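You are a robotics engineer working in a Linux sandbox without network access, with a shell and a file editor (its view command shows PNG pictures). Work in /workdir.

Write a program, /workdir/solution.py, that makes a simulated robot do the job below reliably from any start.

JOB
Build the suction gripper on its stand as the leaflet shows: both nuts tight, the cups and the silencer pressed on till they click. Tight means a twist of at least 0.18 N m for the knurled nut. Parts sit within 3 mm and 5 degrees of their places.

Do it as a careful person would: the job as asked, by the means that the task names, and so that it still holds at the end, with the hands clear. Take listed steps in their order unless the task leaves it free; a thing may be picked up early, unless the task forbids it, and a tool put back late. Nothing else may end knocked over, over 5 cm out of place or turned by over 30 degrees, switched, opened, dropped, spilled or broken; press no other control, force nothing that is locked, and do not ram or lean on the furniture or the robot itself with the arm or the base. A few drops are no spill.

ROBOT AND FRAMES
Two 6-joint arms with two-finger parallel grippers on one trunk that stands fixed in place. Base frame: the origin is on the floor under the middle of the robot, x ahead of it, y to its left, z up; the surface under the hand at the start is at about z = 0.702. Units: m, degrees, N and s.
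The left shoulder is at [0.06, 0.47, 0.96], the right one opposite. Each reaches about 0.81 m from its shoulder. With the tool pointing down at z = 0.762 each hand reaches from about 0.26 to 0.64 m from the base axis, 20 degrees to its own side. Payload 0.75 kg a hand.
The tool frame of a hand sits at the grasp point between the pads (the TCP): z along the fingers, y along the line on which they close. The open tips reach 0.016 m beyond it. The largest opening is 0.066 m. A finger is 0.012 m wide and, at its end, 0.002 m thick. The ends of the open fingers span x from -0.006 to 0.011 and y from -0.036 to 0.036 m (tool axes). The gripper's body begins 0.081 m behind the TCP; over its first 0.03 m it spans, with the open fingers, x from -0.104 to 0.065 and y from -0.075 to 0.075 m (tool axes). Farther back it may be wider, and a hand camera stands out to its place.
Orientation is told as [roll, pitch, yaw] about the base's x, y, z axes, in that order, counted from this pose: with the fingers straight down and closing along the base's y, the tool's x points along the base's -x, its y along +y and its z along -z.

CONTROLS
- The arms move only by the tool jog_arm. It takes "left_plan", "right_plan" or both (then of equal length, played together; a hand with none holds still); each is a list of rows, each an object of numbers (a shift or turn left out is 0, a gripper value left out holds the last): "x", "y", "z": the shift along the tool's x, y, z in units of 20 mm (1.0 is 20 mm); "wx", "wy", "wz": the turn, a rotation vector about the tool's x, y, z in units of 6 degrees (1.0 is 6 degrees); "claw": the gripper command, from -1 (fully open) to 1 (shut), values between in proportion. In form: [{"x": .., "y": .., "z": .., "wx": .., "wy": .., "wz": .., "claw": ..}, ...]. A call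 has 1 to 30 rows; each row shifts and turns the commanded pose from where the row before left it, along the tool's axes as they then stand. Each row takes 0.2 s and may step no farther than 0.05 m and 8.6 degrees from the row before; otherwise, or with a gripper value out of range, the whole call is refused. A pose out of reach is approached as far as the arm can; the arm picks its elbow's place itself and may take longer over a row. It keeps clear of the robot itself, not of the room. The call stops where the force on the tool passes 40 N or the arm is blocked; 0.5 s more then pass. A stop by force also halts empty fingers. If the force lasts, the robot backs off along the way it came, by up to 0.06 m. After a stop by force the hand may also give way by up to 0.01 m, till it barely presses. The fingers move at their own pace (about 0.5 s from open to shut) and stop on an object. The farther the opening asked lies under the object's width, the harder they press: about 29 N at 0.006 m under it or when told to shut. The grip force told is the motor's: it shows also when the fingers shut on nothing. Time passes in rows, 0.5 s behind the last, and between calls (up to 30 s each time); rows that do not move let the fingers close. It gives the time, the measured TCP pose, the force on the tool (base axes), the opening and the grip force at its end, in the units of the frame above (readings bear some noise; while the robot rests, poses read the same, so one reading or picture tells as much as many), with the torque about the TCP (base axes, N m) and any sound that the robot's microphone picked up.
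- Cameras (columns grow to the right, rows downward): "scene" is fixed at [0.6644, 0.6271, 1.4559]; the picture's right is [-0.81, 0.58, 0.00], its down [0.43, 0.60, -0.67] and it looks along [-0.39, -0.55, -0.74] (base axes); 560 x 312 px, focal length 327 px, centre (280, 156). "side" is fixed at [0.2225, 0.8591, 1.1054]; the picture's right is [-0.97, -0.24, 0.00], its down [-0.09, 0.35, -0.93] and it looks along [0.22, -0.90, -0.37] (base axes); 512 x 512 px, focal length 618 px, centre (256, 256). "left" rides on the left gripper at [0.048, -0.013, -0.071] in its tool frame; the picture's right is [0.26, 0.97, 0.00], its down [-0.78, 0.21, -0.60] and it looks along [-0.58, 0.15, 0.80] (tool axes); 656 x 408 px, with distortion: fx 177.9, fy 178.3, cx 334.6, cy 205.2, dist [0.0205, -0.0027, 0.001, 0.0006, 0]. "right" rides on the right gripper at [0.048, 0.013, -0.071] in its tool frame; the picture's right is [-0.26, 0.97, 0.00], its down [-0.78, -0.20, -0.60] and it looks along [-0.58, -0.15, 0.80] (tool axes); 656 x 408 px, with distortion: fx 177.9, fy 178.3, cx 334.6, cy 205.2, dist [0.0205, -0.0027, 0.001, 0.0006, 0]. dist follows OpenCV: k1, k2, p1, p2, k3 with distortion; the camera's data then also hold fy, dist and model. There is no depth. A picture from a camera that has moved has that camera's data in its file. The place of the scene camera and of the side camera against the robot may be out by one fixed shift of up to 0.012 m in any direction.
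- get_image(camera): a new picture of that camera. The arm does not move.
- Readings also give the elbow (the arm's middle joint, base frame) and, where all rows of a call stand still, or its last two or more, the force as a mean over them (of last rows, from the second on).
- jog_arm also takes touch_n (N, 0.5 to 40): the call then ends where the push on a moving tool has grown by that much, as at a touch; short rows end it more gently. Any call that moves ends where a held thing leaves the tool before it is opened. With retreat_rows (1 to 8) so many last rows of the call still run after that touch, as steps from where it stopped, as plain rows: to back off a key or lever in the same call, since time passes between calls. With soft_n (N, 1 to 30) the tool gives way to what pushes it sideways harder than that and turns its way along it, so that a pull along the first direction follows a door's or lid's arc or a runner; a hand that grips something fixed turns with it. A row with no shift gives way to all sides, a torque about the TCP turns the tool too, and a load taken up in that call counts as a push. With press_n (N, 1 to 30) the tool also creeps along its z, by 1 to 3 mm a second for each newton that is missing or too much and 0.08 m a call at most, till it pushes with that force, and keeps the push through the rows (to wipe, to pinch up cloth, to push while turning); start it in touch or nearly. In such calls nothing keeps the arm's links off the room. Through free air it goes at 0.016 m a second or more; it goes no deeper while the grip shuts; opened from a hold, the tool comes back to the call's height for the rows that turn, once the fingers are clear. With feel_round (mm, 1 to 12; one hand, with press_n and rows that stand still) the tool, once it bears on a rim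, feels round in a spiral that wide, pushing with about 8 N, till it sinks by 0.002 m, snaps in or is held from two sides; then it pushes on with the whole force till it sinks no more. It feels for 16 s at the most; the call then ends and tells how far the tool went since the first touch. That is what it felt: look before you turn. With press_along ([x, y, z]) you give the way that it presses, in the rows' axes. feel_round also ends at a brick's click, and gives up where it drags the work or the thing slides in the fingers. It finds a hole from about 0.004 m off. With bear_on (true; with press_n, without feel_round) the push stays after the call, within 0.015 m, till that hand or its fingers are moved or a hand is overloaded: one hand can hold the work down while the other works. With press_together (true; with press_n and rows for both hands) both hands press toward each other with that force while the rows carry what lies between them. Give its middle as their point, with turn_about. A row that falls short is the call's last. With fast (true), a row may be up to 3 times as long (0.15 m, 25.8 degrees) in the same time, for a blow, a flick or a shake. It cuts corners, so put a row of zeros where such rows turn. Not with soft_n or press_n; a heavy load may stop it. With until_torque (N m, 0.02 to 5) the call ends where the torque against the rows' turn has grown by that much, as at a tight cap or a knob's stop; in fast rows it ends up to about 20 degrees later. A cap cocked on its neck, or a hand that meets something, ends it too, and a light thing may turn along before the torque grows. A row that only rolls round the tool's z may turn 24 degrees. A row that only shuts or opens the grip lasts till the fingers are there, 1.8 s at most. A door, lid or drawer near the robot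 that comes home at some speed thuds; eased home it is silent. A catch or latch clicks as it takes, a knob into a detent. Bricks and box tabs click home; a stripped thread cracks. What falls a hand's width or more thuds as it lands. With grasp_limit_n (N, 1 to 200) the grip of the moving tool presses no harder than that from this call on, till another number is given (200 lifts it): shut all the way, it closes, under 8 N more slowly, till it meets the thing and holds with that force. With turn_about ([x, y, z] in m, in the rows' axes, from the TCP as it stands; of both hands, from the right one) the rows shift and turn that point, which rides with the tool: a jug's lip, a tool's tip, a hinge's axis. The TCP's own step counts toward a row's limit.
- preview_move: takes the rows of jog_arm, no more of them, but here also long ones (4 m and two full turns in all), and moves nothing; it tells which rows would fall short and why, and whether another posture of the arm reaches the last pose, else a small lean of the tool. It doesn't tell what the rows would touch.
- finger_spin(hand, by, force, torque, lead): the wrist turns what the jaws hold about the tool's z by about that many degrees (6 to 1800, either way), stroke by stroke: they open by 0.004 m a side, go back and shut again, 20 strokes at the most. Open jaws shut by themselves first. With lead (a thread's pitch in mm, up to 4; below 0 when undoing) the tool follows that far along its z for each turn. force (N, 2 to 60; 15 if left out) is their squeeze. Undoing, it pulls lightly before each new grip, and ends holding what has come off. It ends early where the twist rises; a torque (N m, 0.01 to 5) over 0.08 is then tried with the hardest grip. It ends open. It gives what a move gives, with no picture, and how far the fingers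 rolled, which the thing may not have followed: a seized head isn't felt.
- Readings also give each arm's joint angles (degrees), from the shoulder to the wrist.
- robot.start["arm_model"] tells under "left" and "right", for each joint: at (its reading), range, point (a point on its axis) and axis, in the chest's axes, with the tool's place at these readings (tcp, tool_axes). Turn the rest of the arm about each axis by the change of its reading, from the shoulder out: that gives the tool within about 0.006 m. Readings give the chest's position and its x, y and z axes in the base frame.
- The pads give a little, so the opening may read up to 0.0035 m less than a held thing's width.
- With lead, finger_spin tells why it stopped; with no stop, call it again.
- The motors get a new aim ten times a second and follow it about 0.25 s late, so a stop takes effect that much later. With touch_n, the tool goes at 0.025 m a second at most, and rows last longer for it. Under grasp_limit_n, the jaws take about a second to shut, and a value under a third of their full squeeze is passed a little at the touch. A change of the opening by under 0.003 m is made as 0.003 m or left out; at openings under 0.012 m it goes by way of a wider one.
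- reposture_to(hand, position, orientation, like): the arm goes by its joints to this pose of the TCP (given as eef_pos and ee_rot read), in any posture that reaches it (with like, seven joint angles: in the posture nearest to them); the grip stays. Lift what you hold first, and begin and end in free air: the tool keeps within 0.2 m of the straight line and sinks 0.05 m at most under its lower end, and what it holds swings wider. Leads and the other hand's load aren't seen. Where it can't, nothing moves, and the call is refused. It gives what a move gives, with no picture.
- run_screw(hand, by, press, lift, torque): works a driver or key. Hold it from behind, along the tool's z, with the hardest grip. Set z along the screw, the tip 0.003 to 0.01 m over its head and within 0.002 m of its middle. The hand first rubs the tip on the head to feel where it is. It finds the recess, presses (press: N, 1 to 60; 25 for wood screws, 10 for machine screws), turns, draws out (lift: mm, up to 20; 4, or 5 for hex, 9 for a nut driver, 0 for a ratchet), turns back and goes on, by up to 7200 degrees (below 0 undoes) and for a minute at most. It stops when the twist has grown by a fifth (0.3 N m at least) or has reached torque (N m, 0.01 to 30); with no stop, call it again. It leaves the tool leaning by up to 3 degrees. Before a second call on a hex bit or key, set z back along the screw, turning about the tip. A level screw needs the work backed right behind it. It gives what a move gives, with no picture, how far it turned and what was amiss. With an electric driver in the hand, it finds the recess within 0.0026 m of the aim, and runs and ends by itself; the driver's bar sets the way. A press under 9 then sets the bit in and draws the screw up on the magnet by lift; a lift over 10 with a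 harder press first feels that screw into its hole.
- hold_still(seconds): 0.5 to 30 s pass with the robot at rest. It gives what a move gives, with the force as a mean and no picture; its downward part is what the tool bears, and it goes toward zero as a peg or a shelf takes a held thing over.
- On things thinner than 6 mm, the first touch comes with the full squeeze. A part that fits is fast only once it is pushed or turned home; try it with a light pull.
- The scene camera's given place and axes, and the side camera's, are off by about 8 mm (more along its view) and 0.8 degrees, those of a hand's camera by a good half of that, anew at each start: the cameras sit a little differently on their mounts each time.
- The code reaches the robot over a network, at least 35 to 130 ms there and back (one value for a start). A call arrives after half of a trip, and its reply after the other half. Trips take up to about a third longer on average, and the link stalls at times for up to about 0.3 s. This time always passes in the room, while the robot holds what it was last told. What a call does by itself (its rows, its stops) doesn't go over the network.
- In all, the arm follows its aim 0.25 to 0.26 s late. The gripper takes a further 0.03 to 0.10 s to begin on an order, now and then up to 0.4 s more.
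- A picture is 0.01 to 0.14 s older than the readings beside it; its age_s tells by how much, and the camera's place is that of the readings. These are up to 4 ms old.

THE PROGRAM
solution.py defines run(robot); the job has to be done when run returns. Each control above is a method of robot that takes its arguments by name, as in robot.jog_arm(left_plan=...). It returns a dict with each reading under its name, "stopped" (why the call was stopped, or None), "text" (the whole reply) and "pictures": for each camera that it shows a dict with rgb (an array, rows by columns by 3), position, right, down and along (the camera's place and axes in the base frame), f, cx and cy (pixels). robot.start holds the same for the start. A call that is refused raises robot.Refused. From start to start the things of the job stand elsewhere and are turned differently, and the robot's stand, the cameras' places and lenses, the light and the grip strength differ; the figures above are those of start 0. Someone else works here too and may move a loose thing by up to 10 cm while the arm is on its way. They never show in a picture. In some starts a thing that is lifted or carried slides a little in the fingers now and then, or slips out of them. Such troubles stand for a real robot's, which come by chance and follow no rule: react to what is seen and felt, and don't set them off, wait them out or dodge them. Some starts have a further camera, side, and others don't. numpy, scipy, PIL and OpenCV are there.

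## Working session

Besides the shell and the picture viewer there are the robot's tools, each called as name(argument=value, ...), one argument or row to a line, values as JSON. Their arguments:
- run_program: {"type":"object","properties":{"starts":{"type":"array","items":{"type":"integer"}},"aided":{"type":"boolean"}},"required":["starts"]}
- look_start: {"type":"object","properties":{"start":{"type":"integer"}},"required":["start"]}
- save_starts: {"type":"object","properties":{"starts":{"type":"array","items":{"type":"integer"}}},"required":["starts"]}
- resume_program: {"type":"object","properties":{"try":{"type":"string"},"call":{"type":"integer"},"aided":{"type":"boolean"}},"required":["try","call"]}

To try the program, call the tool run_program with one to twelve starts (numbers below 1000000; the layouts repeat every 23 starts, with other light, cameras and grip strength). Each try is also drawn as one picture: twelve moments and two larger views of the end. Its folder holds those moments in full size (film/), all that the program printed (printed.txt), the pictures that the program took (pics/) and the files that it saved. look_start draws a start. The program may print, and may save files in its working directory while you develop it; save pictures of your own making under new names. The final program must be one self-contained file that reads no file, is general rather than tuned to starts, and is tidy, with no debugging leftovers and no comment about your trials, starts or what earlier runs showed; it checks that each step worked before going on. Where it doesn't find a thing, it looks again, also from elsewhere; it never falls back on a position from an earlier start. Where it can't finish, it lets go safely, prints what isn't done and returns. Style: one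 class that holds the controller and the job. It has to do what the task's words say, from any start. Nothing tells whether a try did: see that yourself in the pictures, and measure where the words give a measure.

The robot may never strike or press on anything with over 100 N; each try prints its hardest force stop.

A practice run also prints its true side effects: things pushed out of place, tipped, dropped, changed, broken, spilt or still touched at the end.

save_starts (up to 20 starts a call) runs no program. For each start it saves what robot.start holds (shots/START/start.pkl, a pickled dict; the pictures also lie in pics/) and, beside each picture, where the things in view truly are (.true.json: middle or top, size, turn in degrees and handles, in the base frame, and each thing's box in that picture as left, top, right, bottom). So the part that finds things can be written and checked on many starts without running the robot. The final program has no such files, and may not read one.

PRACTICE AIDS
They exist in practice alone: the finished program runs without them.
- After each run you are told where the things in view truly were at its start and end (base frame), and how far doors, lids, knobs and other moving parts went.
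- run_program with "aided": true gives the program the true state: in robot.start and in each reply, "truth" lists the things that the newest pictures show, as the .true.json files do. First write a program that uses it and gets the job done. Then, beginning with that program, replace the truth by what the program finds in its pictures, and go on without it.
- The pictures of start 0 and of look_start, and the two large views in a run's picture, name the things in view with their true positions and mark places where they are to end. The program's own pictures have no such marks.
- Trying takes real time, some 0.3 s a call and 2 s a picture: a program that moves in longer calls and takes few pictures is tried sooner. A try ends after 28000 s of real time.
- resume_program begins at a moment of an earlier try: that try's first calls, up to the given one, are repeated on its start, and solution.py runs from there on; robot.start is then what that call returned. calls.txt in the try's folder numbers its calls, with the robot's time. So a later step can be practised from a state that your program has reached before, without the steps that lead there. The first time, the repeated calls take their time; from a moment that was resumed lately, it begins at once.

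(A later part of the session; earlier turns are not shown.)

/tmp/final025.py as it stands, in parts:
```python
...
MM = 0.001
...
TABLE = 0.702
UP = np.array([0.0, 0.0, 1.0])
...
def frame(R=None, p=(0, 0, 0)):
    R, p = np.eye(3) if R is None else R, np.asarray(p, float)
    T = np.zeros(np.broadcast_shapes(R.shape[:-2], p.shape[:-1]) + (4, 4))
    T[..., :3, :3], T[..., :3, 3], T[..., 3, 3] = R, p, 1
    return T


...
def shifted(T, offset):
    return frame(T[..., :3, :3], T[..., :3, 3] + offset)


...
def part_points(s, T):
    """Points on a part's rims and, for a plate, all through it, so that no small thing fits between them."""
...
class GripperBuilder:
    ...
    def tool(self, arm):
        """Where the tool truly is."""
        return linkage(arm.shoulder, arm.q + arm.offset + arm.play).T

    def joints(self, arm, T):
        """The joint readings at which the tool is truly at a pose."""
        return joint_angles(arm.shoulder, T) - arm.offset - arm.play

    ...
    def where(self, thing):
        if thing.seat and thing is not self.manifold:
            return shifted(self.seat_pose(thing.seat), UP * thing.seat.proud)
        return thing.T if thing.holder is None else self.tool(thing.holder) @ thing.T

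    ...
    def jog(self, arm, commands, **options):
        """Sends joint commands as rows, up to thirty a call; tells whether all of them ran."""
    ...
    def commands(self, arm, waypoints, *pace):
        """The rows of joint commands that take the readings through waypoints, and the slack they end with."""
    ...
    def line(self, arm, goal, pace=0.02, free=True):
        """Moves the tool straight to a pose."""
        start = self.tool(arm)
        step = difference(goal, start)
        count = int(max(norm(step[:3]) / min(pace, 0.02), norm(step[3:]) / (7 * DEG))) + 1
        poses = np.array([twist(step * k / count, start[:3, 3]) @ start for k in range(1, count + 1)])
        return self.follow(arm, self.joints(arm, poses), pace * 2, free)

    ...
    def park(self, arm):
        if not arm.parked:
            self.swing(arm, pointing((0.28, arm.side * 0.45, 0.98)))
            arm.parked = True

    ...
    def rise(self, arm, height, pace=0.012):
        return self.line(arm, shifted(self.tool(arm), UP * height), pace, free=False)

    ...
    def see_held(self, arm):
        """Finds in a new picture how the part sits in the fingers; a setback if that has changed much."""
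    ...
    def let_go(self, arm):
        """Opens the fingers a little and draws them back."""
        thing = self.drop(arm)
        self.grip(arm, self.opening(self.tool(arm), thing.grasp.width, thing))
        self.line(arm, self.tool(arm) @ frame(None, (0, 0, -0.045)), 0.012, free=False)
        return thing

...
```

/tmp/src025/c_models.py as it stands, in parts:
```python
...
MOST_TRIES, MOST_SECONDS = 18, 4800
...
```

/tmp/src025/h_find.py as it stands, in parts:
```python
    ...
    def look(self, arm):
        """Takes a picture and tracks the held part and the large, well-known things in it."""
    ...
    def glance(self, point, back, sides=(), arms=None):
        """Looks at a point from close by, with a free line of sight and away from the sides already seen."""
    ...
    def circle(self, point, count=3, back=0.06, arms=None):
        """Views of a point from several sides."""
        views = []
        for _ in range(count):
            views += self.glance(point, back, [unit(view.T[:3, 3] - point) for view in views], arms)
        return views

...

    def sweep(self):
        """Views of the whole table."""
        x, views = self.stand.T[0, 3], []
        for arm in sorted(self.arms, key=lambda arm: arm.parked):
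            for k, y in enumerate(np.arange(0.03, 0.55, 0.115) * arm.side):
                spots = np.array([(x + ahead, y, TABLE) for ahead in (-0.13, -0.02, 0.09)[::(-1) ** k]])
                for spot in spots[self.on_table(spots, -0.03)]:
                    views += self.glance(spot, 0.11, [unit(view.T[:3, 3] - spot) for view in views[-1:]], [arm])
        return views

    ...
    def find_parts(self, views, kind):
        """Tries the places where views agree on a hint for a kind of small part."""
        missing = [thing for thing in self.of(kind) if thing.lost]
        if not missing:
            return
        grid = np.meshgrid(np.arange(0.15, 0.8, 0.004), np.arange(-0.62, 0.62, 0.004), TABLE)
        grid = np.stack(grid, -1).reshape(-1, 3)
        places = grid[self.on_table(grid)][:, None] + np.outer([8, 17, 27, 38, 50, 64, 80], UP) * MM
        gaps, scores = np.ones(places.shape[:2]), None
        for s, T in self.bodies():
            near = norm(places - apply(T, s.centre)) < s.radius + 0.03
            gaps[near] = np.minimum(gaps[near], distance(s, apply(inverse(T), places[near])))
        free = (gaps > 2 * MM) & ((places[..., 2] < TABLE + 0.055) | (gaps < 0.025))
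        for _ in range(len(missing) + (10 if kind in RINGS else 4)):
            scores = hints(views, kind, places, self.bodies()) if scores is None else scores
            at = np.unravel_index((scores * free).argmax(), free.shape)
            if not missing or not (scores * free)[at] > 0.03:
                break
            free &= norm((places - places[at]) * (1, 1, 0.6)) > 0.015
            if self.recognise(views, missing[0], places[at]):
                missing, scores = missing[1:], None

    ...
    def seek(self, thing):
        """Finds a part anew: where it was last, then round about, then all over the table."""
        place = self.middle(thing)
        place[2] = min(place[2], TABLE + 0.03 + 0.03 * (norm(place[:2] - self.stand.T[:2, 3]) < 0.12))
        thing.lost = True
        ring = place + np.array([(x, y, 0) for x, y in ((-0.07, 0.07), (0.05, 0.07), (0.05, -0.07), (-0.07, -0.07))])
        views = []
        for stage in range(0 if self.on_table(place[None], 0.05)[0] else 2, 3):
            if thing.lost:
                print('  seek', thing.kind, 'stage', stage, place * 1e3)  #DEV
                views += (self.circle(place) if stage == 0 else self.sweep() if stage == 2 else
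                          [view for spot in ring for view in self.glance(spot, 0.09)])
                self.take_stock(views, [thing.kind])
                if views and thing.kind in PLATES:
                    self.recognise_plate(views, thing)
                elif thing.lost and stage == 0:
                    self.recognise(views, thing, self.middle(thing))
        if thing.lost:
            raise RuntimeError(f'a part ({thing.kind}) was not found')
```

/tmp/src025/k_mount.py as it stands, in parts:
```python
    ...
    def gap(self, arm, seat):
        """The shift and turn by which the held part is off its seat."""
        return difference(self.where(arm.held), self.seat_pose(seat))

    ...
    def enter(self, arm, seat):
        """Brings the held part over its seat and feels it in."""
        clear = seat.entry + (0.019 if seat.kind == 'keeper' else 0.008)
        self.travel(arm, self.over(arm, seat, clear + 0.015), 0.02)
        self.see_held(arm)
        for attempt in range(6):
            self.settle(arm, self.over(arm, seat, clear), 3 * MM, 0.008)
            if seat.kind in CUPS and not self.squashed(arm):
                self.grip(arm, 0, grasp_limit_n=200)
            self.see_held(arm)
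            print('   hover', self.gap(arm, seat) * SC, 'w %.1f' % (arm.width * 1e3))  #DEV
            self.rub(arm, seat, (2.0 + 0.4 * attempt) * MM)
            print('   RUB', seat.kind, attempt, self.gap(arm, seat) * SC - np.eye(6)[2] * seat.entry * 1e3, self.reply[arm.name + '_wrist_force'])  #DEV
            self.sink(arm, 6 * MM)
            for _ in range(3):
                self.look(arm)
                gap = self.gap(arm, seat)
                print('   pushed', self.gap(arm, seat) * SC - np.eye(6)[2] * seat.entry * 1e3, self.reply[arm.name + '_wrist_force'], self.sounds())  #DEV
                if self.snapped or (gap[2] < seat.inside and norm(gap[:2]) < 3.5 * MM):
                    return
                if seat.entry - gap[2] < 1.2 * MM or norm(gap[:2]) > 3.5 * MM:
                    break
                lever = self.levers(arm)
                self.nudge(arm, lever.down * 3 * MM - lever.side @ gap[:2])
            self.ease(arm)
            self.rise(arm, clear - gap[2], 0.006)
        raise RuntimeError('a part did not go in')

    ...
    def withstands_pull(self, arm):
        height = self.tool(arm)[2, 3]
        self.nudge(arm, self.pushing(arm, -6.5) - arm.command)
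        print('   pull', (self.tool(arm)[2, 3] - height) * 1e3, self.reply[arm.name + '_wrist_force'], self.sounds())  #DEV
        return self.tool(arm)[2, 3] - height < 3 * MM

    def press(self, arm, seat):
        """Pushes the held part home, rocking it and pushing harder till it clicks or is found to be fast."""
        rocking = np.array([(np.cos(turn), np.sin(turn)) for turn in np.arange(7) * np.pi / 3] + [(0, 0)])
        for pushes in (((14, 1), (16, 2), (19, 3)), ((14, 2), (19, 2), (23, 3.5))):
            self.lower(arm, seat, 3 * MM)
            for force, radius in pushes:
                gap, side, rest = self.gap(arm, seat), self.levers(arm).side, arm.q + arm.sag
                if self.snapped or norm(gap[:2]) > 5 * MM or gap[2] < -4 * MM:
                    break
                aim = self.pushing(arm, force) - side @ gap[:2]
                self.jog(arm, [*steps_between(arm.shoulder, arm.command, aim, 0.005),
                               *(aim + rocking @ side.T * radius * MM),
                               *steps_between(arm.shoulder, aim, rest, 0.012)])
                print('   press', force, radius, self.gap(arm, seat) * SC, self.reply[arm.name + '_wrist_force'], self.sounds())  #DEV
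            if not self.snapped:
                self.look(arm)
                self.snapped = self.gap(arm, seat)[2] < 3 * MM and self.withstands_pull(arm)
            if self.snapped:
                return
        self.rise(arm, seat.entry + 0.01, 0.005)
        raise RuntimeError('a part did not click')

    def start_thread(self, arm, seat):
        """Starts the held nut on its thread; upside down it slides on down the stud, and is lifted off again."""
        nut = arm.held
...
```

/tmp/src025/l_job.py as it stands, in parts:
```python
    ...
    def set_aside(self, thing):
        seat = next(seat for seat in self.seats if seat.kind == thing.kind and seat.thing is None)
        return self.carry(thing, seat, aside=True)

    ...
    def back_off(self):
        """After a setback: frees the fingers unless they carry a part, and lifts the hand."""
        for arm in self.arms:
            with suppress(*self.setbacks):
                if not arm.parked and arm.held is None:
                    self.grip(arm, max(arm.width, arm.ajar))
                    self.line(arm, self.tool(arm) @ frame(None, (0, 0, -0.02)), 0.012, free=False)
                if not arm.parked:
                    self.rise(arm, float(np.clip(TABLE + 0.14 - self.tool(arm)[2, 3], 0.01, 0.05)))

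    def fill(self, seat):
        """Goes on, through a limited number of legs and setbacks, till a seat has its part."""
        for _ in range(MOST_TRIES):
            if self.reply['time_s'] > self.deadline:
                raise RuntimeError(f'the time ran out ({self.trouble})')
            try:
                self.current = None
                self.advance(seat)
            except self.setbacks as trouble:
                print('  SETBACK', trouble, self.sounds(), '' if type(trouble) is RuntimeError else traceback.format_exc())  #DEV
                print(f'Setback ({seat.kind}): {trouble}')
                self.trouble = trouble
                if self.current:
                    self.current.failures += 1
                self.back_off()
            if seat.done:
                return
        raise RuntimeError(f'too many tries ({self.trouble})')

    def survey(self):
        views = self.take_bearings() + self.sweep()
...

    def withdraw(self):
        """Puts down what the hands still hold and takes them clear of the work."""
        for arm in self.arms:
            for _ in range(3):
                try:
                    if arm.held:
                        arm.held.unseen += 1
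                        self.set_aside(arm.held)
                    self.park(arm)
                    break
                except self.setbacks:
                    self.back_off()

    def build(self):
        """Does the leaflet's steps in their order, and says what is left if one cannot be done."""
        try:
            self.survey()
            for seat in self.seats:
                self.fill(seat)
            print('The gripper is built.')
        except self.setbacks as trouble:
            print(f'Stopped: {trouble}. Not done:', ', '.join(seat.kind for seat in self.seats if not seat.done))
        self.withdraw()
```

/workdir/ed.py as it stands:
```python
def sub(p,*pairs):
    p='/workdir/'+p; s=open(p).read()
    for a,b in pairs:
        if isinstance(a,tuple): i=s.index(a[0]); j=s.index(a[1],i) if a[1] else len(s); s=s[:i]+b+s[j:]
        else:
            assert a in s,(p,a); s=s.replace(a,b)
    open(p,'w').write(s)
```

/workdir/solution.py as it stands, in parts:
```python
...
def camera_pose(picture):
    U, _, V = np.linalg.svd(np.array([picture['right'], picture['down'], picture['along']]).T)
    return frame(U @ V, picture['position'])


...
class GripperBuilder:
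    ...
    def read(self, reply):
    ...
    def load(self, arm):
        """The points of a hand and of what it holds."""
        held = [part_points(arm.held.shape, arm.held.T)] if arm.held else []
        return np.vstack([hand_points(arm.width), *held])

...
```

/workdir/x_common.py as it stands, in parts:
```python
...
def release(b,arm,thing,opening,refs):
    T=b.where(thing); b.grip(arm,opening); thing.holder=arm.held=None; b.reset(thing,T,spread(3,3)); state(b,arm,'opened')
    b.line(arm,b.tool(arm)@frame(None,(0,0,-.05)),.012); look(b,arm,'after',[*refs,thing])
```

```bash
cd /workdir; grep -h -B5 -A3 "^   pull" runs/02[2-4]*/printed.txt | grep -v "^      " | cut -c1-170 | tail -60; grep -c "^   pull" runs/02[2-4]*/printed.txt | tr '\n' ' '; grep -n "def part_points" -A12 src/*.py; grep -n "^MOST_\|MOST_TRIES" src/*.py
```

```text
runs/022_start26/printed.txt:0 runs/022_start28/printed.txt:0 runs/022_start33/printed.txt:0 runs/022_start35/printed.txt:0 runs/022_start37/printed.txt:0 runs/022_start38/printed.txt:0 runs/022_start39/printed.txt:0 runs/022_start40/printed.txt:0 runs/022_start41/printed.txt:0 runs/022_start42/printed.txt:0 runs/022_start43/printed.txt:0 runs/022_start44/printed.txt:0 runs/023_start46/printed.txt:0 runs/023_start47/printed.txt:0 runs/023_start48/printed.txt:0 runs/023_start49/printed.txt:0 runs/023_start50/printed.txt:0 runs/023_start52/printed.txt:0 runs/023_start53/printed.txt:0 runs/023_start54/printed.txt:0 runs/023_start57/printed.txt:0 runs/023_start60/printed.txt:0 runs/023_start67/printed.txt:0 runs/023_start68/printed.txt:0 runs/024_start70/printed.txt:0 runs/024_start74/printed.txt:0 runs/024_start78/printed.txt:0 runs/024_start79/printed.txt:0 runs/024_start81/printed.txt:0 runs/024_start82/printed.txt:0 runs/024_start84/printed.txt:0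 runs/024_start85/printed.txt:0 runs/024_start86/printed.txt:0 runs/024_start87/printed.txt:0 runs/024_start88/printed.txt:0 runs/024_start89/printed.txt:0 src/e_zroom.py:62:def part_points(s, T):
src/e_zroom.py-63-    """Points on a part's rims and, for a plate, all through it, so that no small thing fits between them."""
src/e_zroom.py-64-    points = s.points[::max(1, len(s.points) // 90)]
src/e_zroom.py-65-    for low, high in (b.corners[[0, 7]] for b in s.blocks):
src/e_zroom.py-66-        xs, ys = np.arange(low[0], high[0], 14 * MM), np.linspace(low[1], high[1], 5)[1:-1]
src/e_zroom.py-67-        points = np.vstack([points, list(product(xs, ys, [6 * MM]))])
src/e_zroom.py-68-    points = apply(T, points)
src/e_zroom.py-69-    return np.c_[points, np.zeros(len(points))]
src/e_zroom.py-70-
src/e_zroom.py-71-
src/e_zroom.py-72-def resting(s, R, place):
src/e_zroom.py-73-    """The pose of a shape that is turned by R and lies on the table with its middle over a place."""
src/e_zroom.py-74-    offset = np.r_[(R @ s.centre)[:2], (s.points @ R[2]).min()]
src/c_models.py:9:MOST_TRIES, MOST_SECONDS = 18, 4800
src/c_models.py:12:MOST_STROKES, MOST_SPIN = 60, 7.5 * 360 * DEG
src/l_job.py:72:        for _ in range(MOST_TRIES):
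```

View /workdir/runs/025_start106/film.png

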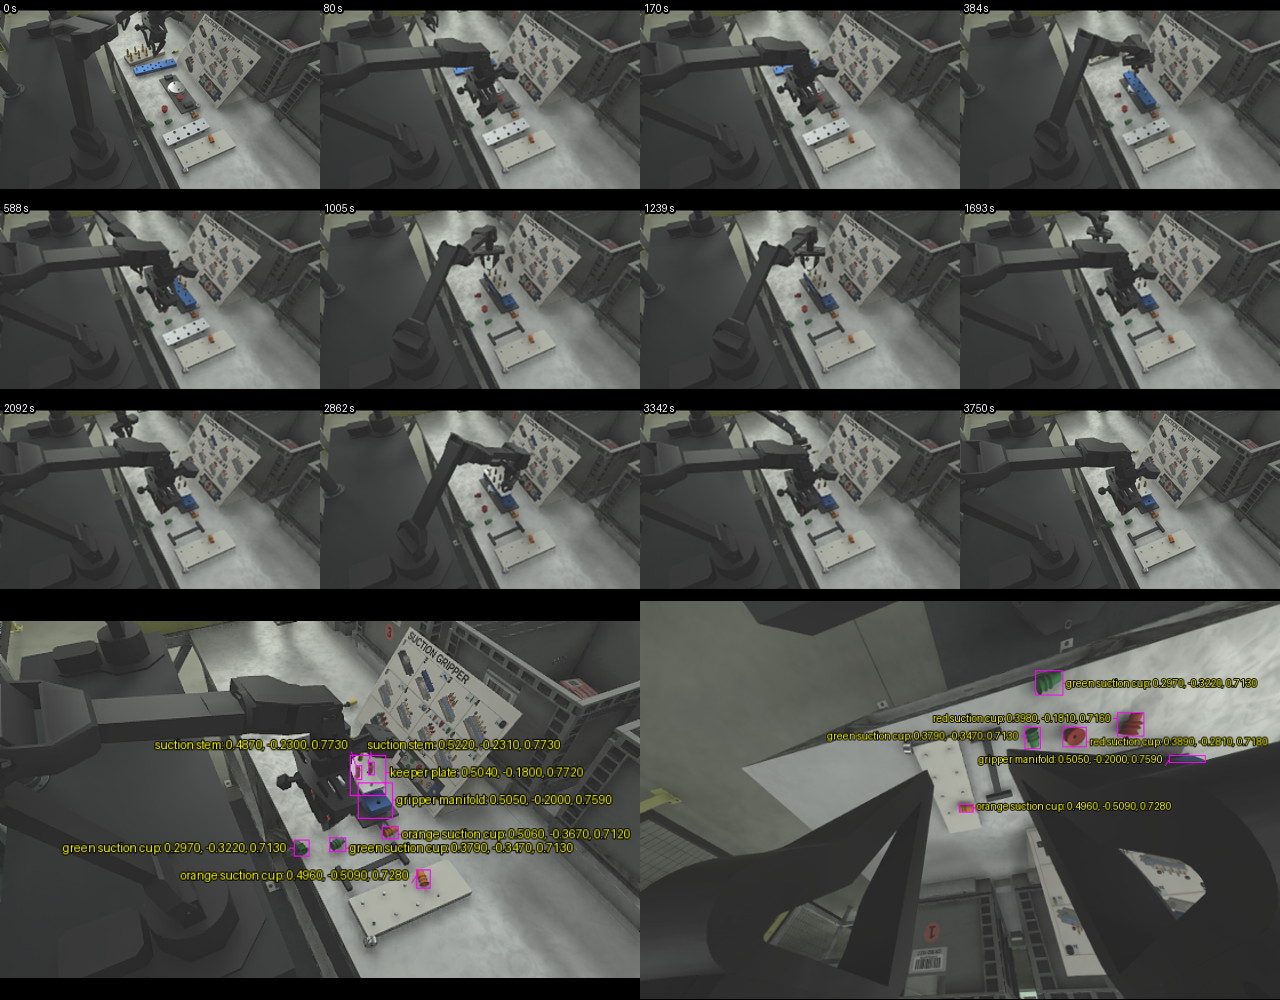

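```bash
cd /workdir; stat -c '%y %n' runs/025_start94/solution.py runs/025_start94/pics/000*left.png runs/025_start104/pics/000*left.png 2>/dev/null; grep -n "def on_table" -A8 src/*.py; cat > /tmp/ch.py <<'E'
import sys; sys.path.insert(0,'/workdir')
from ed import sub
sub('src/c_models.py',("MOST_TRIES, MOST_SECONDS = 18, 4800","MOST_TRIES, MOST_REPEATS, MOST_SECONDS = 18, 7, 2900"))
sub('src/h_find.py',
 ('''    def sweep(self):
        """Views of the whole table."""
        x, views = self.stand.T[0, 3], []''','''    def sweep(self, width=0.55, shift=0.0):
        """Views of the table, so far to either side, from spots that are shifted so far."""
        x, views = self.stand.T[0, 3] + shift, []'''),
 ("np.arange(0.03, 0.55, 0.115) * arm.side","(np.arange(0.03, width, 0.115) + shift) * arm.side"),
 ("np.arange(-0.62, 0.62, 0.004), TABLE)","np.arange(-0.7, 0.7, 0.004), TABLE)"),
 ('''                views += (self.circle(place) if stage == 0 else self.sweep() if stage == 2 else
                          [view for spot in ring for view in self.glance(spot, 0.09)])''',
  '''                views += (self.circle(place) if stage == 0 else
                          [view for spot in ring for view in self.glance(spot, 0.09)] if stage == 1 else
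                          self.sweep(0.65, self.rng.uniform(-0.02, 0.03)))'''))
sub('src/k_mount.py',
 ('''        self.see_held(arm)
        for attempt in range(6):''','''        self.see_held(arm)
        self.snapped = False
        for attempt in range(6):'''),
 ('''            if not self.snapped:
                self.look(arm)
                self.snapped = self.gap(arm, seat)[2] < 3 * MM and self.withstands_pull(arm)
            if self.snapped:
                return
        self.rise(arm, seat.entry + 0.01, 0.005)
        raise RuntimeError('a part did not click')
''','''            if self.snapped:
                return
            self.look(arm)
        if not (self.snapped or self.gap(arm, seat)[2] < 3 * MM and self.withstands_pull(arm)):
            self.rise(arm, seat.entry + 0.01, 0.005)
            raise RuntimeError('a part did not click')
'''))
sub('src/l_job.py',
 ('''                if not arm.parked:
                    self.rise(arm, float(np.clip(TABLE + 0.14 - self.tool(arm)[2, 3], 0.01, 0.05)))
''','''                if not (arm.parked or self.rise(arm, float(np.clip(TABLE + 0.14 - self.tool(arm)[2, 3], 0.01, 0.05)))):
                    self.draw_back(arm)

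    def draw_back(self, arm):
        """Takes a hand that cannot rise back along its fingers; what it holds is to be put down and taken anew."""
        arm.sag = np.zeros(6)
        if arm.held:
            arm.held.unseen, arm.held.failures = 2, arm.held.failures + 2
        self.line(arm, self.tool(arm) @ frame(None, (0, 0, -0.06)), 0.012, free=False)
'''),
 ('''        for _ in range(MOST_TRIES):
''','''        troubles = []
        for _ in range(MOST_TRIES):
'''),
 ('''                self.trouble = trouble
''','''                self.trouble = str(trouble)
                troubles.append(self.trouble)
'''),
 ('''            if seat.done:
                return
        raise''','''            if seat.done:
                return
            if troubles.count(self.trouble) == MOST_REPEATS:
                break
        raise'''),
 (('''    def withdraw(self):''','''    def build(self):'''),'''    def release(self, arm):
        """Lowers a held part straight down till it bears on something, and lets go."""
        height = part_points(arm.held.shape, self.where(arm.held))[:, 2].min() - TABLE
        poses = np.array([shifted(self.tool(arm), -UP * depth) for depth in np.linspace(0, max(height, 0), 12)[1:]])
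        self.jog(arm, self.commands(arm, self.joints(arm, poses), 0.01)[0], touch_n=12)
        self.let_go(arm)

    def withdraw(self):
        """Puts down what the hands still hold and takes them clear of the work."""
        for arm in self.arms:
            for attempt in range(5):
                try:
                    if arm.held and attempt < 2:
                        arm.held.unseen += 1
                        self.set_aside(arm.held)
                    if arm.held:
                        self.release(arm)
                    self.park(arm)
                    break
                except self.setbacks:
                    self.back_off()

'''))
E
python3 /tmp/ch.py && ./mk.sh && python3 lint.py; diff /tmp/final025.py solution.py | head -130; for f in runs/02[3-5]*/printed.txt; do grep -i "setback" $f | cut -c1-45 | sort | uniq -c | sort -rn | head -1 | sed "s|^|$f|"; done | awk '$2>=4'
```

```text
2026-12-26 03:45:49.227762215 +0000 runs/025_start94/solution.py
1970-01-01 00:00:00.000000000 +0000 runs/025_start94/pics/000_left.png
1970-01-01 00:00:00.000000000 +0000 runs/025_start104/pics/000_left.png
src/h_find.py:74:    def on_table(self, points, slack=0.0):
src/h_find.py-75-        """Which points lie over the table and not behind the leaflet."""
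src/h_find.py-76-        across, behind = apply(inverse(self.leaflet.T), points)[:, :2].T
src/h_find.py-77-        return ((np.abs(points[:, 0] - self.stand.T[0, 3]) < 0.205 + slack) & (np.abs(points[:, 1]) < 0.62)
src/h_find.py-78-                & ((np.abs(across) > 0.21) | (behind < slack)))
src/h_find.py-79-
src/h_find.py-80-    def take_bearings(self):
src/h_find.py-81-        """Calibrates the hand cameras on the fingers, finds the stand and the leaflet, and calibrates the arms."""
src/h_find.py-82-        views = [self.snap(arm, self.robot.start['pictures'][arm.name]) for arm in self.arms]
2085 solution.py
unused local block sides
unused local crossings c
unused local edge_steps across
unused local edge_steps along
unused local fit motion
unused local fallen_plate s
unused local fallen_plate place
unused local fallen_plate yaw
unused local fallen_plate some
unused local fallen_plate shift
unused local fallen_plate turn
unused local clearance reach
unused local grasps_across pinch
unused local grasps_endwise pinch
unused local calibrate tool
unused local swing places
unused local best_plate plates
unused local best_plate blue
unused local sweep x
unused local sweep y
unused local route later
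unused local in_the_way rooms
unused local hindrances rim
long lines 0
235c235
< MOST_TRIES, MOST_SECONDS = 18, 4800
---
> MOST_TRIES, MOST_REPEATS, MOST_SECONDS = 18, 7, 2900
1332,1334c1332,1334
<     def sweep(self):
<         """Views of the whole table."""
<         x, views = self.stand.T[0, 3], []
---
>     def sweep(self, width=0.55, shift=0.0):
>         """Views of the table, so far to either side, from spots that are shifted so far."""
>         x, views = self.stand.T[0, 3] + shift, []
1336c1336
<             for k, y in enumerate(np.arange(0.03, 0.55, 0.115) * arm.side):
---
>             for k, y in enumerate((np.arange(0.03, width, 0.115) + shift) * arm.side):
1375c1375
<         grid = np.meshgrid(np.arange(0.15, 0.8, 0.004), np.arange(-0.62, 0.62, 0.004), TABLE)
---
>         grid = np.meshgrid(np.arange(0.15, 0.8, 0.004), np.arange(-0.7, 0.7, 0.004), TABLE)
1428,1429c1428,1430
<                 views += (self.circle(place) if stage == 0 else self.sweep() if stage == 2 else
<                           [view for spot in ring for view in self.glance(spot, 0.09)])
---
>                 views += (self.circle(place) if stage == 0 else
>                           [view for spot in ring for view in self.glance(spot, 0.09)] if stage == 1 else
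>                           self.sweep(0.65, self.rng.uniform(-0.02, 0.03)))
1741a1743
>         self.snapped = False
1785,1787d1786
<             if not self.snapped:
<                 self.look(arm)
<                 self.snapped = self.gap(arm, seat)[2] < 3 * MM and self.withstands_pull(arm)
1790,1791c1789,1792
<         self.rise(arm, seat.entry + 0.01, 0.005)
<         raise RuntimeError('a part did not click')
---
>             self.look(arm)
>         if not (self.snapped or self.gap(arm, seat)[2] < 3 * MM and self.withstands_pull(arm)):
>             self.rise(arm, seat.entry + 0.01, 0.005)
>             raise RuntimeError('a part did not click')
2011,2012c2012,2020
<                 if not arm.parked:
<                     self.rise(arm, float(np.clip(TABLE + 0.14 - self.tool(arm)[2, 3], 0.01, 0.05)))
---
>                 if not (arm.parked or self.rise(arm, float(np.clip(TABLE + 0.14 - self.tool(arm)[2, 3], 0.01, 0.05)))):
>                     self.draw_back(arm)
> 
>     def draw_back(self, arm):
>         """Takes a hand that cannot rise back along its fingers; what it holds is to be put down and taken anew."""
>         arm.sag = np.zeros(6)
>         if arm.held:
>             arm.held.unseen, arm.held.failures = 2, arm.held.failures + 2
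>         self.line(arm, self.tool(arm) @ frame(None, (0, 0, -0.06)), 0.012, free=False)
2015a2024
>         troubles = []
2024c2033,2034
<                 self.trouble = trouble
---
>                 self.trouble = str(trouble)
>                 troubles.append(self.trouble)
2029a2040,2041
>             if troubles.count(self.trouble) == MOST_REPEATS:
>                 break
2037a2050,2056
>     def release(self, arm):
>         """Lowers a held part straight down till it bears on something, and lets go."""
>         height = part_points(arm.held.shape, self.where(arm.held))[:, 2].min() - TABLE
>         poses = np.array([shifted(self.tool(arm), -UP * depth) for depth in np.linspace(0, max(height, 0), 12)[1:]])
>         self.jog(arm, self.commands(arm, self.joints(arm, poses), 0.01)[0], touch_n=12)
>         self.let_go(arm)
> 
2041c2060
<             for _ in range(3):
---
>             for attempt in range(5):
2043c2062
<                     if arm.held:
---
>                     if arm.held and attempt < 2:
2045a2065,2066
>                     if arm.held:
>                         self.release(arm)
runs/025_start106/printed.txt     18 Setback (nut): a part (nut) was not found
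runs/025_start94/printed.txt     17 Setback (manifold): the arm was stopped on it
```

```bash
cd /workdir; python3 - <<'E'
import json,numpy as np
p=json.load(open('runs/025_start106/pics/000_scene.json'))
u,v=370*560/640,(940-621)*560/640
d=np.array(p['along'])+np.array(p['right'])*(u-p['cx'])/p['f']+np.array(p['down'])*(v-p['cy'])/p['f']
o=np.array(p['position']); print(o+d*(0.71-o[2])/d[2])
from ed import sub
sub('src/h_find.py',("(np.abs(points[:, 1]) < 0.62)","(np.abs(points[:, 1]) < 0.7)"))
E
./mk.sh; python3 -c "
import ast;g={};exec(open('solution.py').read(),g);print('ok')"; cp solution.py /tmp/final027.py; cp -r src /tmp/src027
```

```text
[ 0.33546945 -0.57551483  0.71      ]
2085 solution.py
ok
```

run_program(
  starts=[115,116,117,118,119,129],
)

```text
start 115: the program ran to its end; ended at 2004 s after 1305 calls; force stops 0; side effects: none; picture: runs/027_start115/film.png
truly, at the start (base frame, m): gripper manifold middle [0.422, 0.272, 0.729], turned 0.0 degrees; keeper plate middle [0.431, -0.183, 0.72], turned -3.0 degrees; suction stem middle [0.375, 0.414, 0.745], turned -98.0 degrees; suction stem middle [0.369, 0.366, 0.745], turned -98.0 degrees; suction stem middle [0.425, 0.407, 0.745], turned -98.0 degrees; suction stem middle [0.418, 0.36, 0.745], turned -98.0 degrees; suction stem middle [0.474, 0.401, 0.745], turned -98.0 degrees; suction stem middle [0.468, 0.353, 0.745], turned -98.0 degrees; spacer middle [0.524, 0.394, 0.733], turned -98.0 degrees; spacer middle [0.517, 0.346, 0.733], turned -98.0 degrees; green suction cup middle [0.303, -0.35, 0.713], turned -127.0 degrees; green suction cup middle [0.433, -0.274, 0.729], turned -164.0 degrees; red suction cup middle [0.491, -0.262, 0.734], turned -105.0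 degrees; red suction cup middle [0.344, -0.286, 0.734], turned -50.0 degrees; orange suction cup middle [0.27, -0.086, 0.712], turned 142.0 degrees; orange suction cup middle [0.489, -0.093, 0.716], turned -98.0 degrees
truly, at the end (base frame, m): gripper manifold middle [0.455, 0.05, 0.759], turned -91.0 degrees; keeper plate middle [0.455, 0.07, 0.772], turned 89.0 degrees; suction stem middle [0.438, 0.07, 0.773], turned 159.0 degrees; suction stem middle [0.437, 0.02, 0.773], turned 164.0 degrees; suction stem middle [0.473, 0.12, 0.773], turned 165.0 degrees; suction stem middle [0.472, 0.07, 0.773], turned 104.0 degrees; suction stem middle [0.439, 0.12, 0.773], turned 20.0 degrees; suction stem middle [0.471, 0.019, 0.773], turned -46.0 degrees; spacer middle [0.456, 0.16, 0.761], turned 130.0 degrees; spacer middle [0.454, -0.02, 0.761], turned 91.0 degrees; green suction cup middle [0.439, 0.12, 0.816], turned -145.0 degrees; green suction cup middle [0.473, 0.12, 0.816], turned -158.0 degrees; red suction cup middle [0.472, 0.07, 0.816], turned -34.0 degrees; red suction cup middle [0.438, 0.07, 0.816], turned 26.0 degrees; orange suction cup middle [0.437, 0.02, 0.816], turned -85.0 degrees; orange suction cup middle [0.471, 0.019, 0.816], turned -105.0 degrees
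Setback (nut): a part has moved in the fingers
Setback (green): a part did not go in
Setback (silencer): the part in the hand is not seen as it should be
Setback (silencer): the part in the hand is not seen as it should be
The gripper is built.

start 116: the program ran to its end; ended at 2600 s after 1722 calls; force stops 0; side effects: none; picture: runs/027_start116/film.png
truly, at the start (base frame, m): gripper manifold middle [0.435, 0.234, 0.729], turned 3.0 degrees; keeper plate middle [0.49, -0.172, 0.72], turned 0.0 degrees; suction stem middle [0.357, 0.415, 0.745], turned -93.0 degrees; suction stem middle [0.354, 0.367, 0.745], turned -93.0 degrees; suction stem middle [0.407, 0.412, 0.745], turned -93.0 degrees; suction stem middle [0.404, 0.364, 0.745], turned -93.0 degrees; suction stem middle [0.456, 0.41, 0.745], turned -93.0 degrees; suction stem middle [0.454, 0.362, 0.745], turned -93.0 degrees; spacer middle [0.506, 0.408, 0.733], turned -93.0 degrees; spacer middle [0.504, 0.36, 0.733], turned -93.0 degrees; green suction cup middle [0.482, -0.025, 0.723], turned -170.0 degrees; green suction cup middle [0.409, -0.213, 0.713], turned 65.0 degrees; red suction cup middle [0.355, -0.356, 0.716], turned 45.0 degrees; red suction cup middle [0.55, -0.003, 0.728], turned 13.0 degrees; orange suction cup middle [0.313, -0.098, 0.712], turned -143.0 degrees; orange suction cup middle [0.497, -0.135, 0.712], turned 80.0 degrees
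truly, at the end (base frame, m): gripper manifold middle [0.505, 0.05, 0.759], turned -89.0 degrees; keeper plate middle [0.505, 0.071, 0.772], turned 90.0 degrees; suction stem middle [0.488, 0.07, 0.773], turned 0.0 degrees; suction stem middle [0.489, 0.02, 0.773], turned 21.0 degrees; suction stem middle [0.522, 0.02, 0.773], turned -8.0 degrees; suction stem middle [0.522, 0.12, 0.773], turned 169.0 degrees; suction stem middle [0.487, 0.12, 0.773], turned 154.0 degrees; suction stem middle [0.522, 0.07, 0.773], turned 135.0 degrees; spacer middle [0.505, 0.16, 0.761], turned -40.0 degrees; spacer middle [0.506, -0.02, 0.761], turned -68.0 degrees; green suction cup middle [0.522, 0.12, 0.816], turned 34.0 degrees; green suction cup middle [0.487, 0.12, 0.816], turned 41.0 degrees; red suction cup middle [0.522, 0.07, 0.816], turned 88.0 degrees; red suction cup middle [0.488, 0.07, 0.816], turned 10.0 degrees; orange suction cup middle [0.522, 0.02, 0.816], turned -152.0 degrees; orange suction cup middle [0.489, 0.02, 0.816], turned 14.0 degrees
Setback (manifold): a part slipped out of the fingers
Setback (keeper): a part is not where it was
Setback (keeper): a part is not where it was
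Setback (keeper): the part in the hand is not seen as it should be
Setback (nut): a part slipped out of the fingers
Setback (nut): a nut was upside down
Setback (nut): a part has moved in the fingers
Setback (orange): a part did not go in
The gripper is built.

start 117: the program ran to its end; ended at 2192 s after 1480 calls; force stops 0; side effects: none; picture: runs/027_start117/film.png
truly, at the start (base frame, m): gripper manifold middle [0.455, 0.176, 0.729], turned 0.0 degrees; keeper plate middle [0.49, -0.272, 0.72], turned 0.0 degrees; suction stem middle [0.365, 0.329, 0.745], turned -96.0 degrees; suction stem middle [0.36, 0.281, 0.745], turned -96.0 degrees; suction stem middle [0.415, 0.324, 0.745], turned -96.0 degrees; suction stem middle [0.41, 0.276, 0.745], turned -96.0 degrees; suction stem middle [0.465, 0.319, 0.745], turned -96.0 degrees; suction stem middle [0.46, 0.271, 0.745], turned -96.0 degrees; spacer middle [0.514, 0.314, 0.733], turned -96.0 degrees; spacer middle [0.509, 0.266, 0.733], turned -96.0 degrees; green suction cup middle [0.312, -0.161, 0.713], turned 165.0 degrees; green suction cup middle [0.478, -0.322, 0.718], turned 100.0 degrees; red suction cup middle [0.442, -0.206, 0.718], turned 75.0 degrees; red suction cup middle [0.327, -0.407, 0.718], turned -164.0 degrees; orange suction cup middle [0.526, -0.379, 0.728], turned 95.0 degrees; orange suction cup middle [0.476, -0.383, 0.728], turned 67.0 degrees
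truly, at the end (base frame, m): gripper manifold middle [0.505, -0.05, 0.759], turned -90.0 degrees; keeper plate middle [0.505, -0.031, 0.772], turned -90.0 degrees; suction stem middle [0.488, 0.019, 0.773], turned -5.0 degrees; suction stem middle [0.488, -0.081, 0.773], turned -14.0 degrees; suction stem middle [0.522, -0.03, 0.773], turned -44.0 degrees; suction stem middle [0.522, 0.02, 0.773], turned 135.0 degrees; suction stem middle [0.522, -0.081, 0.773], turned -44.0 degrees; suction stem middle [0.488, -0.03, 0.773], turned -14.0 degrees; spacer middle [0.505, 0.06, 0.761], turned -74.0 degrees; spacer middle [0.505, -0.12, 0.761], turned -100.0 degrees; green suction cup middle [0.522, 0.02, 0.816], turned -179.0 degrees; green suction cup middle [0.488, 0.019, 0.816], turned -147.0 degrees; red suction cup middle [0.522, -0.03, 0.816], turned 27.0 degrees; red suction cup middle [0.488, -0.03, 0.816], turned 107.0 degrees; orange suction cup middle [0.522, -0.081, 0.816], turned 20.0 degrees; orange suction cup middle [0.488, -0.081, 0.816], turned 162.0 degrees
Setback (orange): a part did not go in
The gripper is built.

start 118: the program ran to its end; ended at 2164 s after 1404 calls; force stops 0; side effects: none; picture: runs/027_start118/film.png
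truly, at the start (base frame, m): gripper manifold middle [0.456, 0.22, 0.729], turned -4.0 degrees; keeper plate middle [0.489, -0.216, 0.72], turned 2.0 degrees; suction stem middle [0.356, 0.367, 0.745], turned -96.0 degrees; suction stem middle [0.351, 0.319, 0.745], turned -96.0 degrees; suction stem middle [0.406, 0.362, 0.745], turned -96.0 degrees; suction stem middle [0.401, 0.314, 0.745], turned -96.0 degrees; suction stem middle [0.456, 0.357, 0.745], turned -96.0 degrees; suction stem middle [0.451, 0.309, 0.745], turned -96.0 degrees; spacer middle [0.506, 0.351, 0.733], turned -96.0 degrees; spacer middle [0.501, 0.304, 0.733], turned -96.0 degrees; green suction cup middle [0.357, -0.009, 0.713], turned 157.0 degrees; green suction cup middle [0.551, -0.16, 0.718], turned -65.0 degrees; red suction cup middle [0.394, -0.082, 0.718], turned 19.0 degrees; red suction cup middle [0.316, -0.087, 0.718], turned 50.0 degrees; orange suction cup middle [0.441, -0.105, 0.716], turned 170.0 degrees; orange suction cup middle [0.52, -0.059, 0.722], turned 60.0 degrees
truly, at the end (base frame, m): gripper manifold middle [0.505, 0.0, 0.759], turned -90.0 degrees; keeper plate middle [0.505, 0.019, 0.772], turned 90.0 degrees; suction stem middle [0.488, 0.02, 0.773], turned 155.0 degrees; suction stem middle [0.488, -0.03, 0.773], turned 167.0 degrees; suction stem middle [0.522, 0.07, 0.773], turned 125.0 degrees; suction stem middle [0.522, 0.02, 0.773], turned 136.0 degrees; suction stem middle [0.488, 0.07, 0.773], turned 164.0 degrees; suction stem middle [0.522, -0.03, 0.773], turned -166.0 degrees; spacer middle [0.505, 0.11, 0.761], turned -79.0 degrees; spacer middle [0.506, -0.07, 0.761], turned -158.0 degrees; green suction cup middle [0.522, 0.07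, 0.816], turned 11.0 degrees; green suction cup middle [0.488, 0.07, 0.816], turned 167.0 degrees; red suction cup middle [0.488, 0.02, 0.816], turned 48.0 degrees; red suction cup middle [0.522, 0.02, 0.816], turned -34.0 degrees; orange suction cup middle [0.488, -0.03, 0.816], turned 171.0 degrees; orange suction cup middle [0.522, -0.03, 0.816], turned -10.0 degrees
Setback (spacer): a part did not go in
Setback (spacer): a part did not go in
The gripper is built.

start 119: the program ran to its end; ended at 2006 s after 1267 calls; force stops 0; side effects: none; picture: runs/027_start119/film.png
truly, at the start (base frame, m): gripper manifold middle [0.422, 0.263, 0.729], turned -7.0 degrees; keeper plate middle [0.434, -0.191, 0.72], turned -3.0 degrees; suction stem middle [0.362, 0.427, 0.745], turned -95.0 degrees; suction stem middle [0.357, 0.38, 0.745], turned -95.0 degrees; suction stem middle [0.411, 0.423, 0.745], turned -95.0 degrees; suction stem middle [0.407, 0.375, 0.745], turned -95.0 degrees; suction stem middle [0.461, 0.419, 0.745], turned -95.0 degrees; suction stem middle [0.457, 0.371, 0.745], turned -95.0 degrees; spacer middle [0.511, 0.414, 0.733], turned -95.0 degrees; spacer middle [0.507, 0.366, 0.733], turned -95.0 degrees; green suction cup middle [0.527, -0.111, 0.713], turned -36.0 degrees; green suction cup middle [0.455, -0.308, 0.729], turned 73.0 degrees; red suction cup middle [0.371, -0.322, 0.734], turned 93.0 degrees; red suction cup middle [0.269, -0.248, 0.718], turned -34.0 degrees; orange suction cup middle [0.256, -0.144, 0.712], turned -134.0 degrees; orange suction cup middle [0.419, 0.012, 0.722], turned -178.0 degrees
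truly, at the end (base frame, m): gripper manifold middle [0.455, 0.05, 0.759], turned -91.0 degrees; keeper plate middle [0.455, 0.07, 0.772], turned 90.0 degrees; suction stem middle [0.438, 0.07, 0.773], turned 14.0 degrees; suction stem middle [0.437, 0.02, 0.773], turned 13.0 degrees; suction stem middle [0.438, 0.12, 0.773], turned 44.0 degrees; suction stem middle [0.472, 0.12, 0.773], turned 104.0 degrees; suction stem middle [0.472, 0.02, 0.773], turned 104.0 degrees; suction stem middle [0.472, 0.07, 0.773], turned -44.0 degrees; spacer middle [0.456, 0.16, 0.761], turned 140.0 degrees; spacer middle [0.454, -0.02, 0.761], turned -143.0 degrees; green suction cup middle [0.438, 0.12, 0.816], turned 62.0 degrees; green suction cup middle [0.472, 0.12, 0.816], turned -29.0 degrees; red suction cup middle [0.472, 0.07, 0.816], turned 45.0 degrees; red suction cup middle [0.438, 0.07, 0.816], turned -167.0 degrees; orange suction cup middle [0.472, 0.02, 0.816], turned -160.0 degrees; orange suction cup middle [0.437, 0.02, 0.816], turned 114.0 degrees
The gripper is built.

start 129: the program ran to its end; ended at 2166 s after 1421 calls; force stops 0; side effects: none; picture: runs/027_start129/film.png
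truly, at the start (base frame, m): gripper manifold middle [0.476, 0.033, 0.729], turned -4.0 degrees; keeper plate middle [0.424, -0.43, 0.72], turned 2.0 degrees; suction stem middle [0.363, 0.179, 0.745], turned -84.0 degrees; suction stem middle [0.368, 0.132, 0.745], turned -84.0 degrees; suction stem middle [0.412, 0.185, 0.745], turned -84.0 degrees; suction stem middle [0.417, 0.137, 0.745], turned -84.0 degrees; suction stem middle [0.462, 0.19, 0.745], turned -84.0 degrees; suction stem middle [0.467, 0.143, 0.745], turned -84.0 degrees; spacer middle [0.512, 0.196, 0.733], turned -84.0 degrees; spacer middle [0.517, 0.148, 0.733], turned -84.0 degrees; green suction cup middle [0.297, -0.322, 0.713], turned 175.0 degrees; green suction cup middle [0.379, -0.347, 0.713], turned 69.0 degrees; red suction cup middle [0.389, -0.281, 0.718], turned 126.0 degrees; red suction cup middle [0.483, -0.256, 0.728], turned 6.0 degrees; orange suction cup middle [0.496, -0.509, 0.728], turned 73.0 degrees; orange suction cup middle [0.506, -0.367, 0.712], turned -72.0 degrees
truly, at the end (base frame, m): gripper manifold middle [0.505, -0.2, 0.759], turned -90.0 degrees; keeper plate middle [0.505, -0.18, 0.772], turned -89.0 degrees; suction stem middle [0.522, -0.23, 0.773], turned -72.0 degrees; suction stem middle [0.521, -0.13, 0.773], turned -86.0 degrees; suction stem middle [0.487, -0.131, 0.773], turned 150.0 degrees; suction stem middle [0.521, -0.18, 0.773], turned -45.0 degrees; suction stem middle [0.487, -0.18, 0.773], turned 164.0 degrees; suction stem middle [0.488, -0.23, 0.773], turned -164.0 degrees; spacer middle [0.504, -0.09, 0.761], turned -57.0 degrees; spacer middle [0.505, -0.27, 0.761], turned 9.0 degrees; green suction cup middle [0.521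, -0.13, 0.816], turned -170.0 degrees; green suction cup middle [0.487, -0.131, 0.816], turned 149.0 degrees; red suction cup middle [0.521, -0.18, 0.816], turned -71.0 degrees; red suction cup middle [0.487, -0.18, 0.816], turned 116.0 degrees; orange suction cup middle [0.522, -0.23, 0.816], turned -77.0 degrees; orange suction cup middle [0.487, -0.23, 0.816], turned -119.0 degrees
Setback (spacer): a part did not go in
Setback (spacer): a part did not go in
Setback (nut): the fingers missed a nut
Setback (silencer): a grasp missed
Setback (silencer): no grasp was found
Setback (silencer): no grasp was found
Setback (silencer): no grasp was found
Setback (silencer): no grasp was found
Setback (silencer): no grasp was found
Setback (silencer): no grasp was found
Setback (silencer): no grasp was found
Stopped: too many tries (no grasp was found). Not done: silencer
```

```bash
cd /workdir; for d in runs/027*; do echo "== $d"; cat $d/printed.txt; done
```

```text
== runs/027_start115
Setback (nut): a part has moved in the fingers
Setback (green): a part did not go in
Setback (silencer): the part in the hand is not seen as it should be
Setback (silencer): the part in the hand is not seen as it should be
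The gripper is built.
== runs/027_start116
Setback (manifold): a part slipped out of the fingers
Setback (keeper): a part is not where it was
Setback (keeper): a part is not where it was
Setback (keeper): the part in the hand is not seen as it should be
Setback (nut): a part slipped out of the fingers
Setback (nut): a nut was upside down
Setback (nut): a part has moved in the fingers
Setback (orange): a part did not go in
The gripper is built.
== runs/027_start117
Setback (orange): a part did not go in
The gripper is built.
== runs/027_start118
Setback (spacer): a part did not go in
Setback (spacer): a part did not go in
The gripper is built.
== runs/027_start119
The gripper is built.
== runs/027_start129
Setback (spacer): a part did not go in
Setback (spacer): a part did not go in
Setback (nut): the fingers missed a nut
Setback (silencer): a grasp missed
Setback (silencer): no grasp was found
Setback (silencer): no grasp was found
Setback (silencer): no grasp was found
Setback (silencer): no grasp was found
Setback (silencer): no grasp was found
Setback (silencer): no grasp was found
Setback (silencer): no grasp was found
Stopped: too many tries (no grasp was found). Not done: silencer
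```

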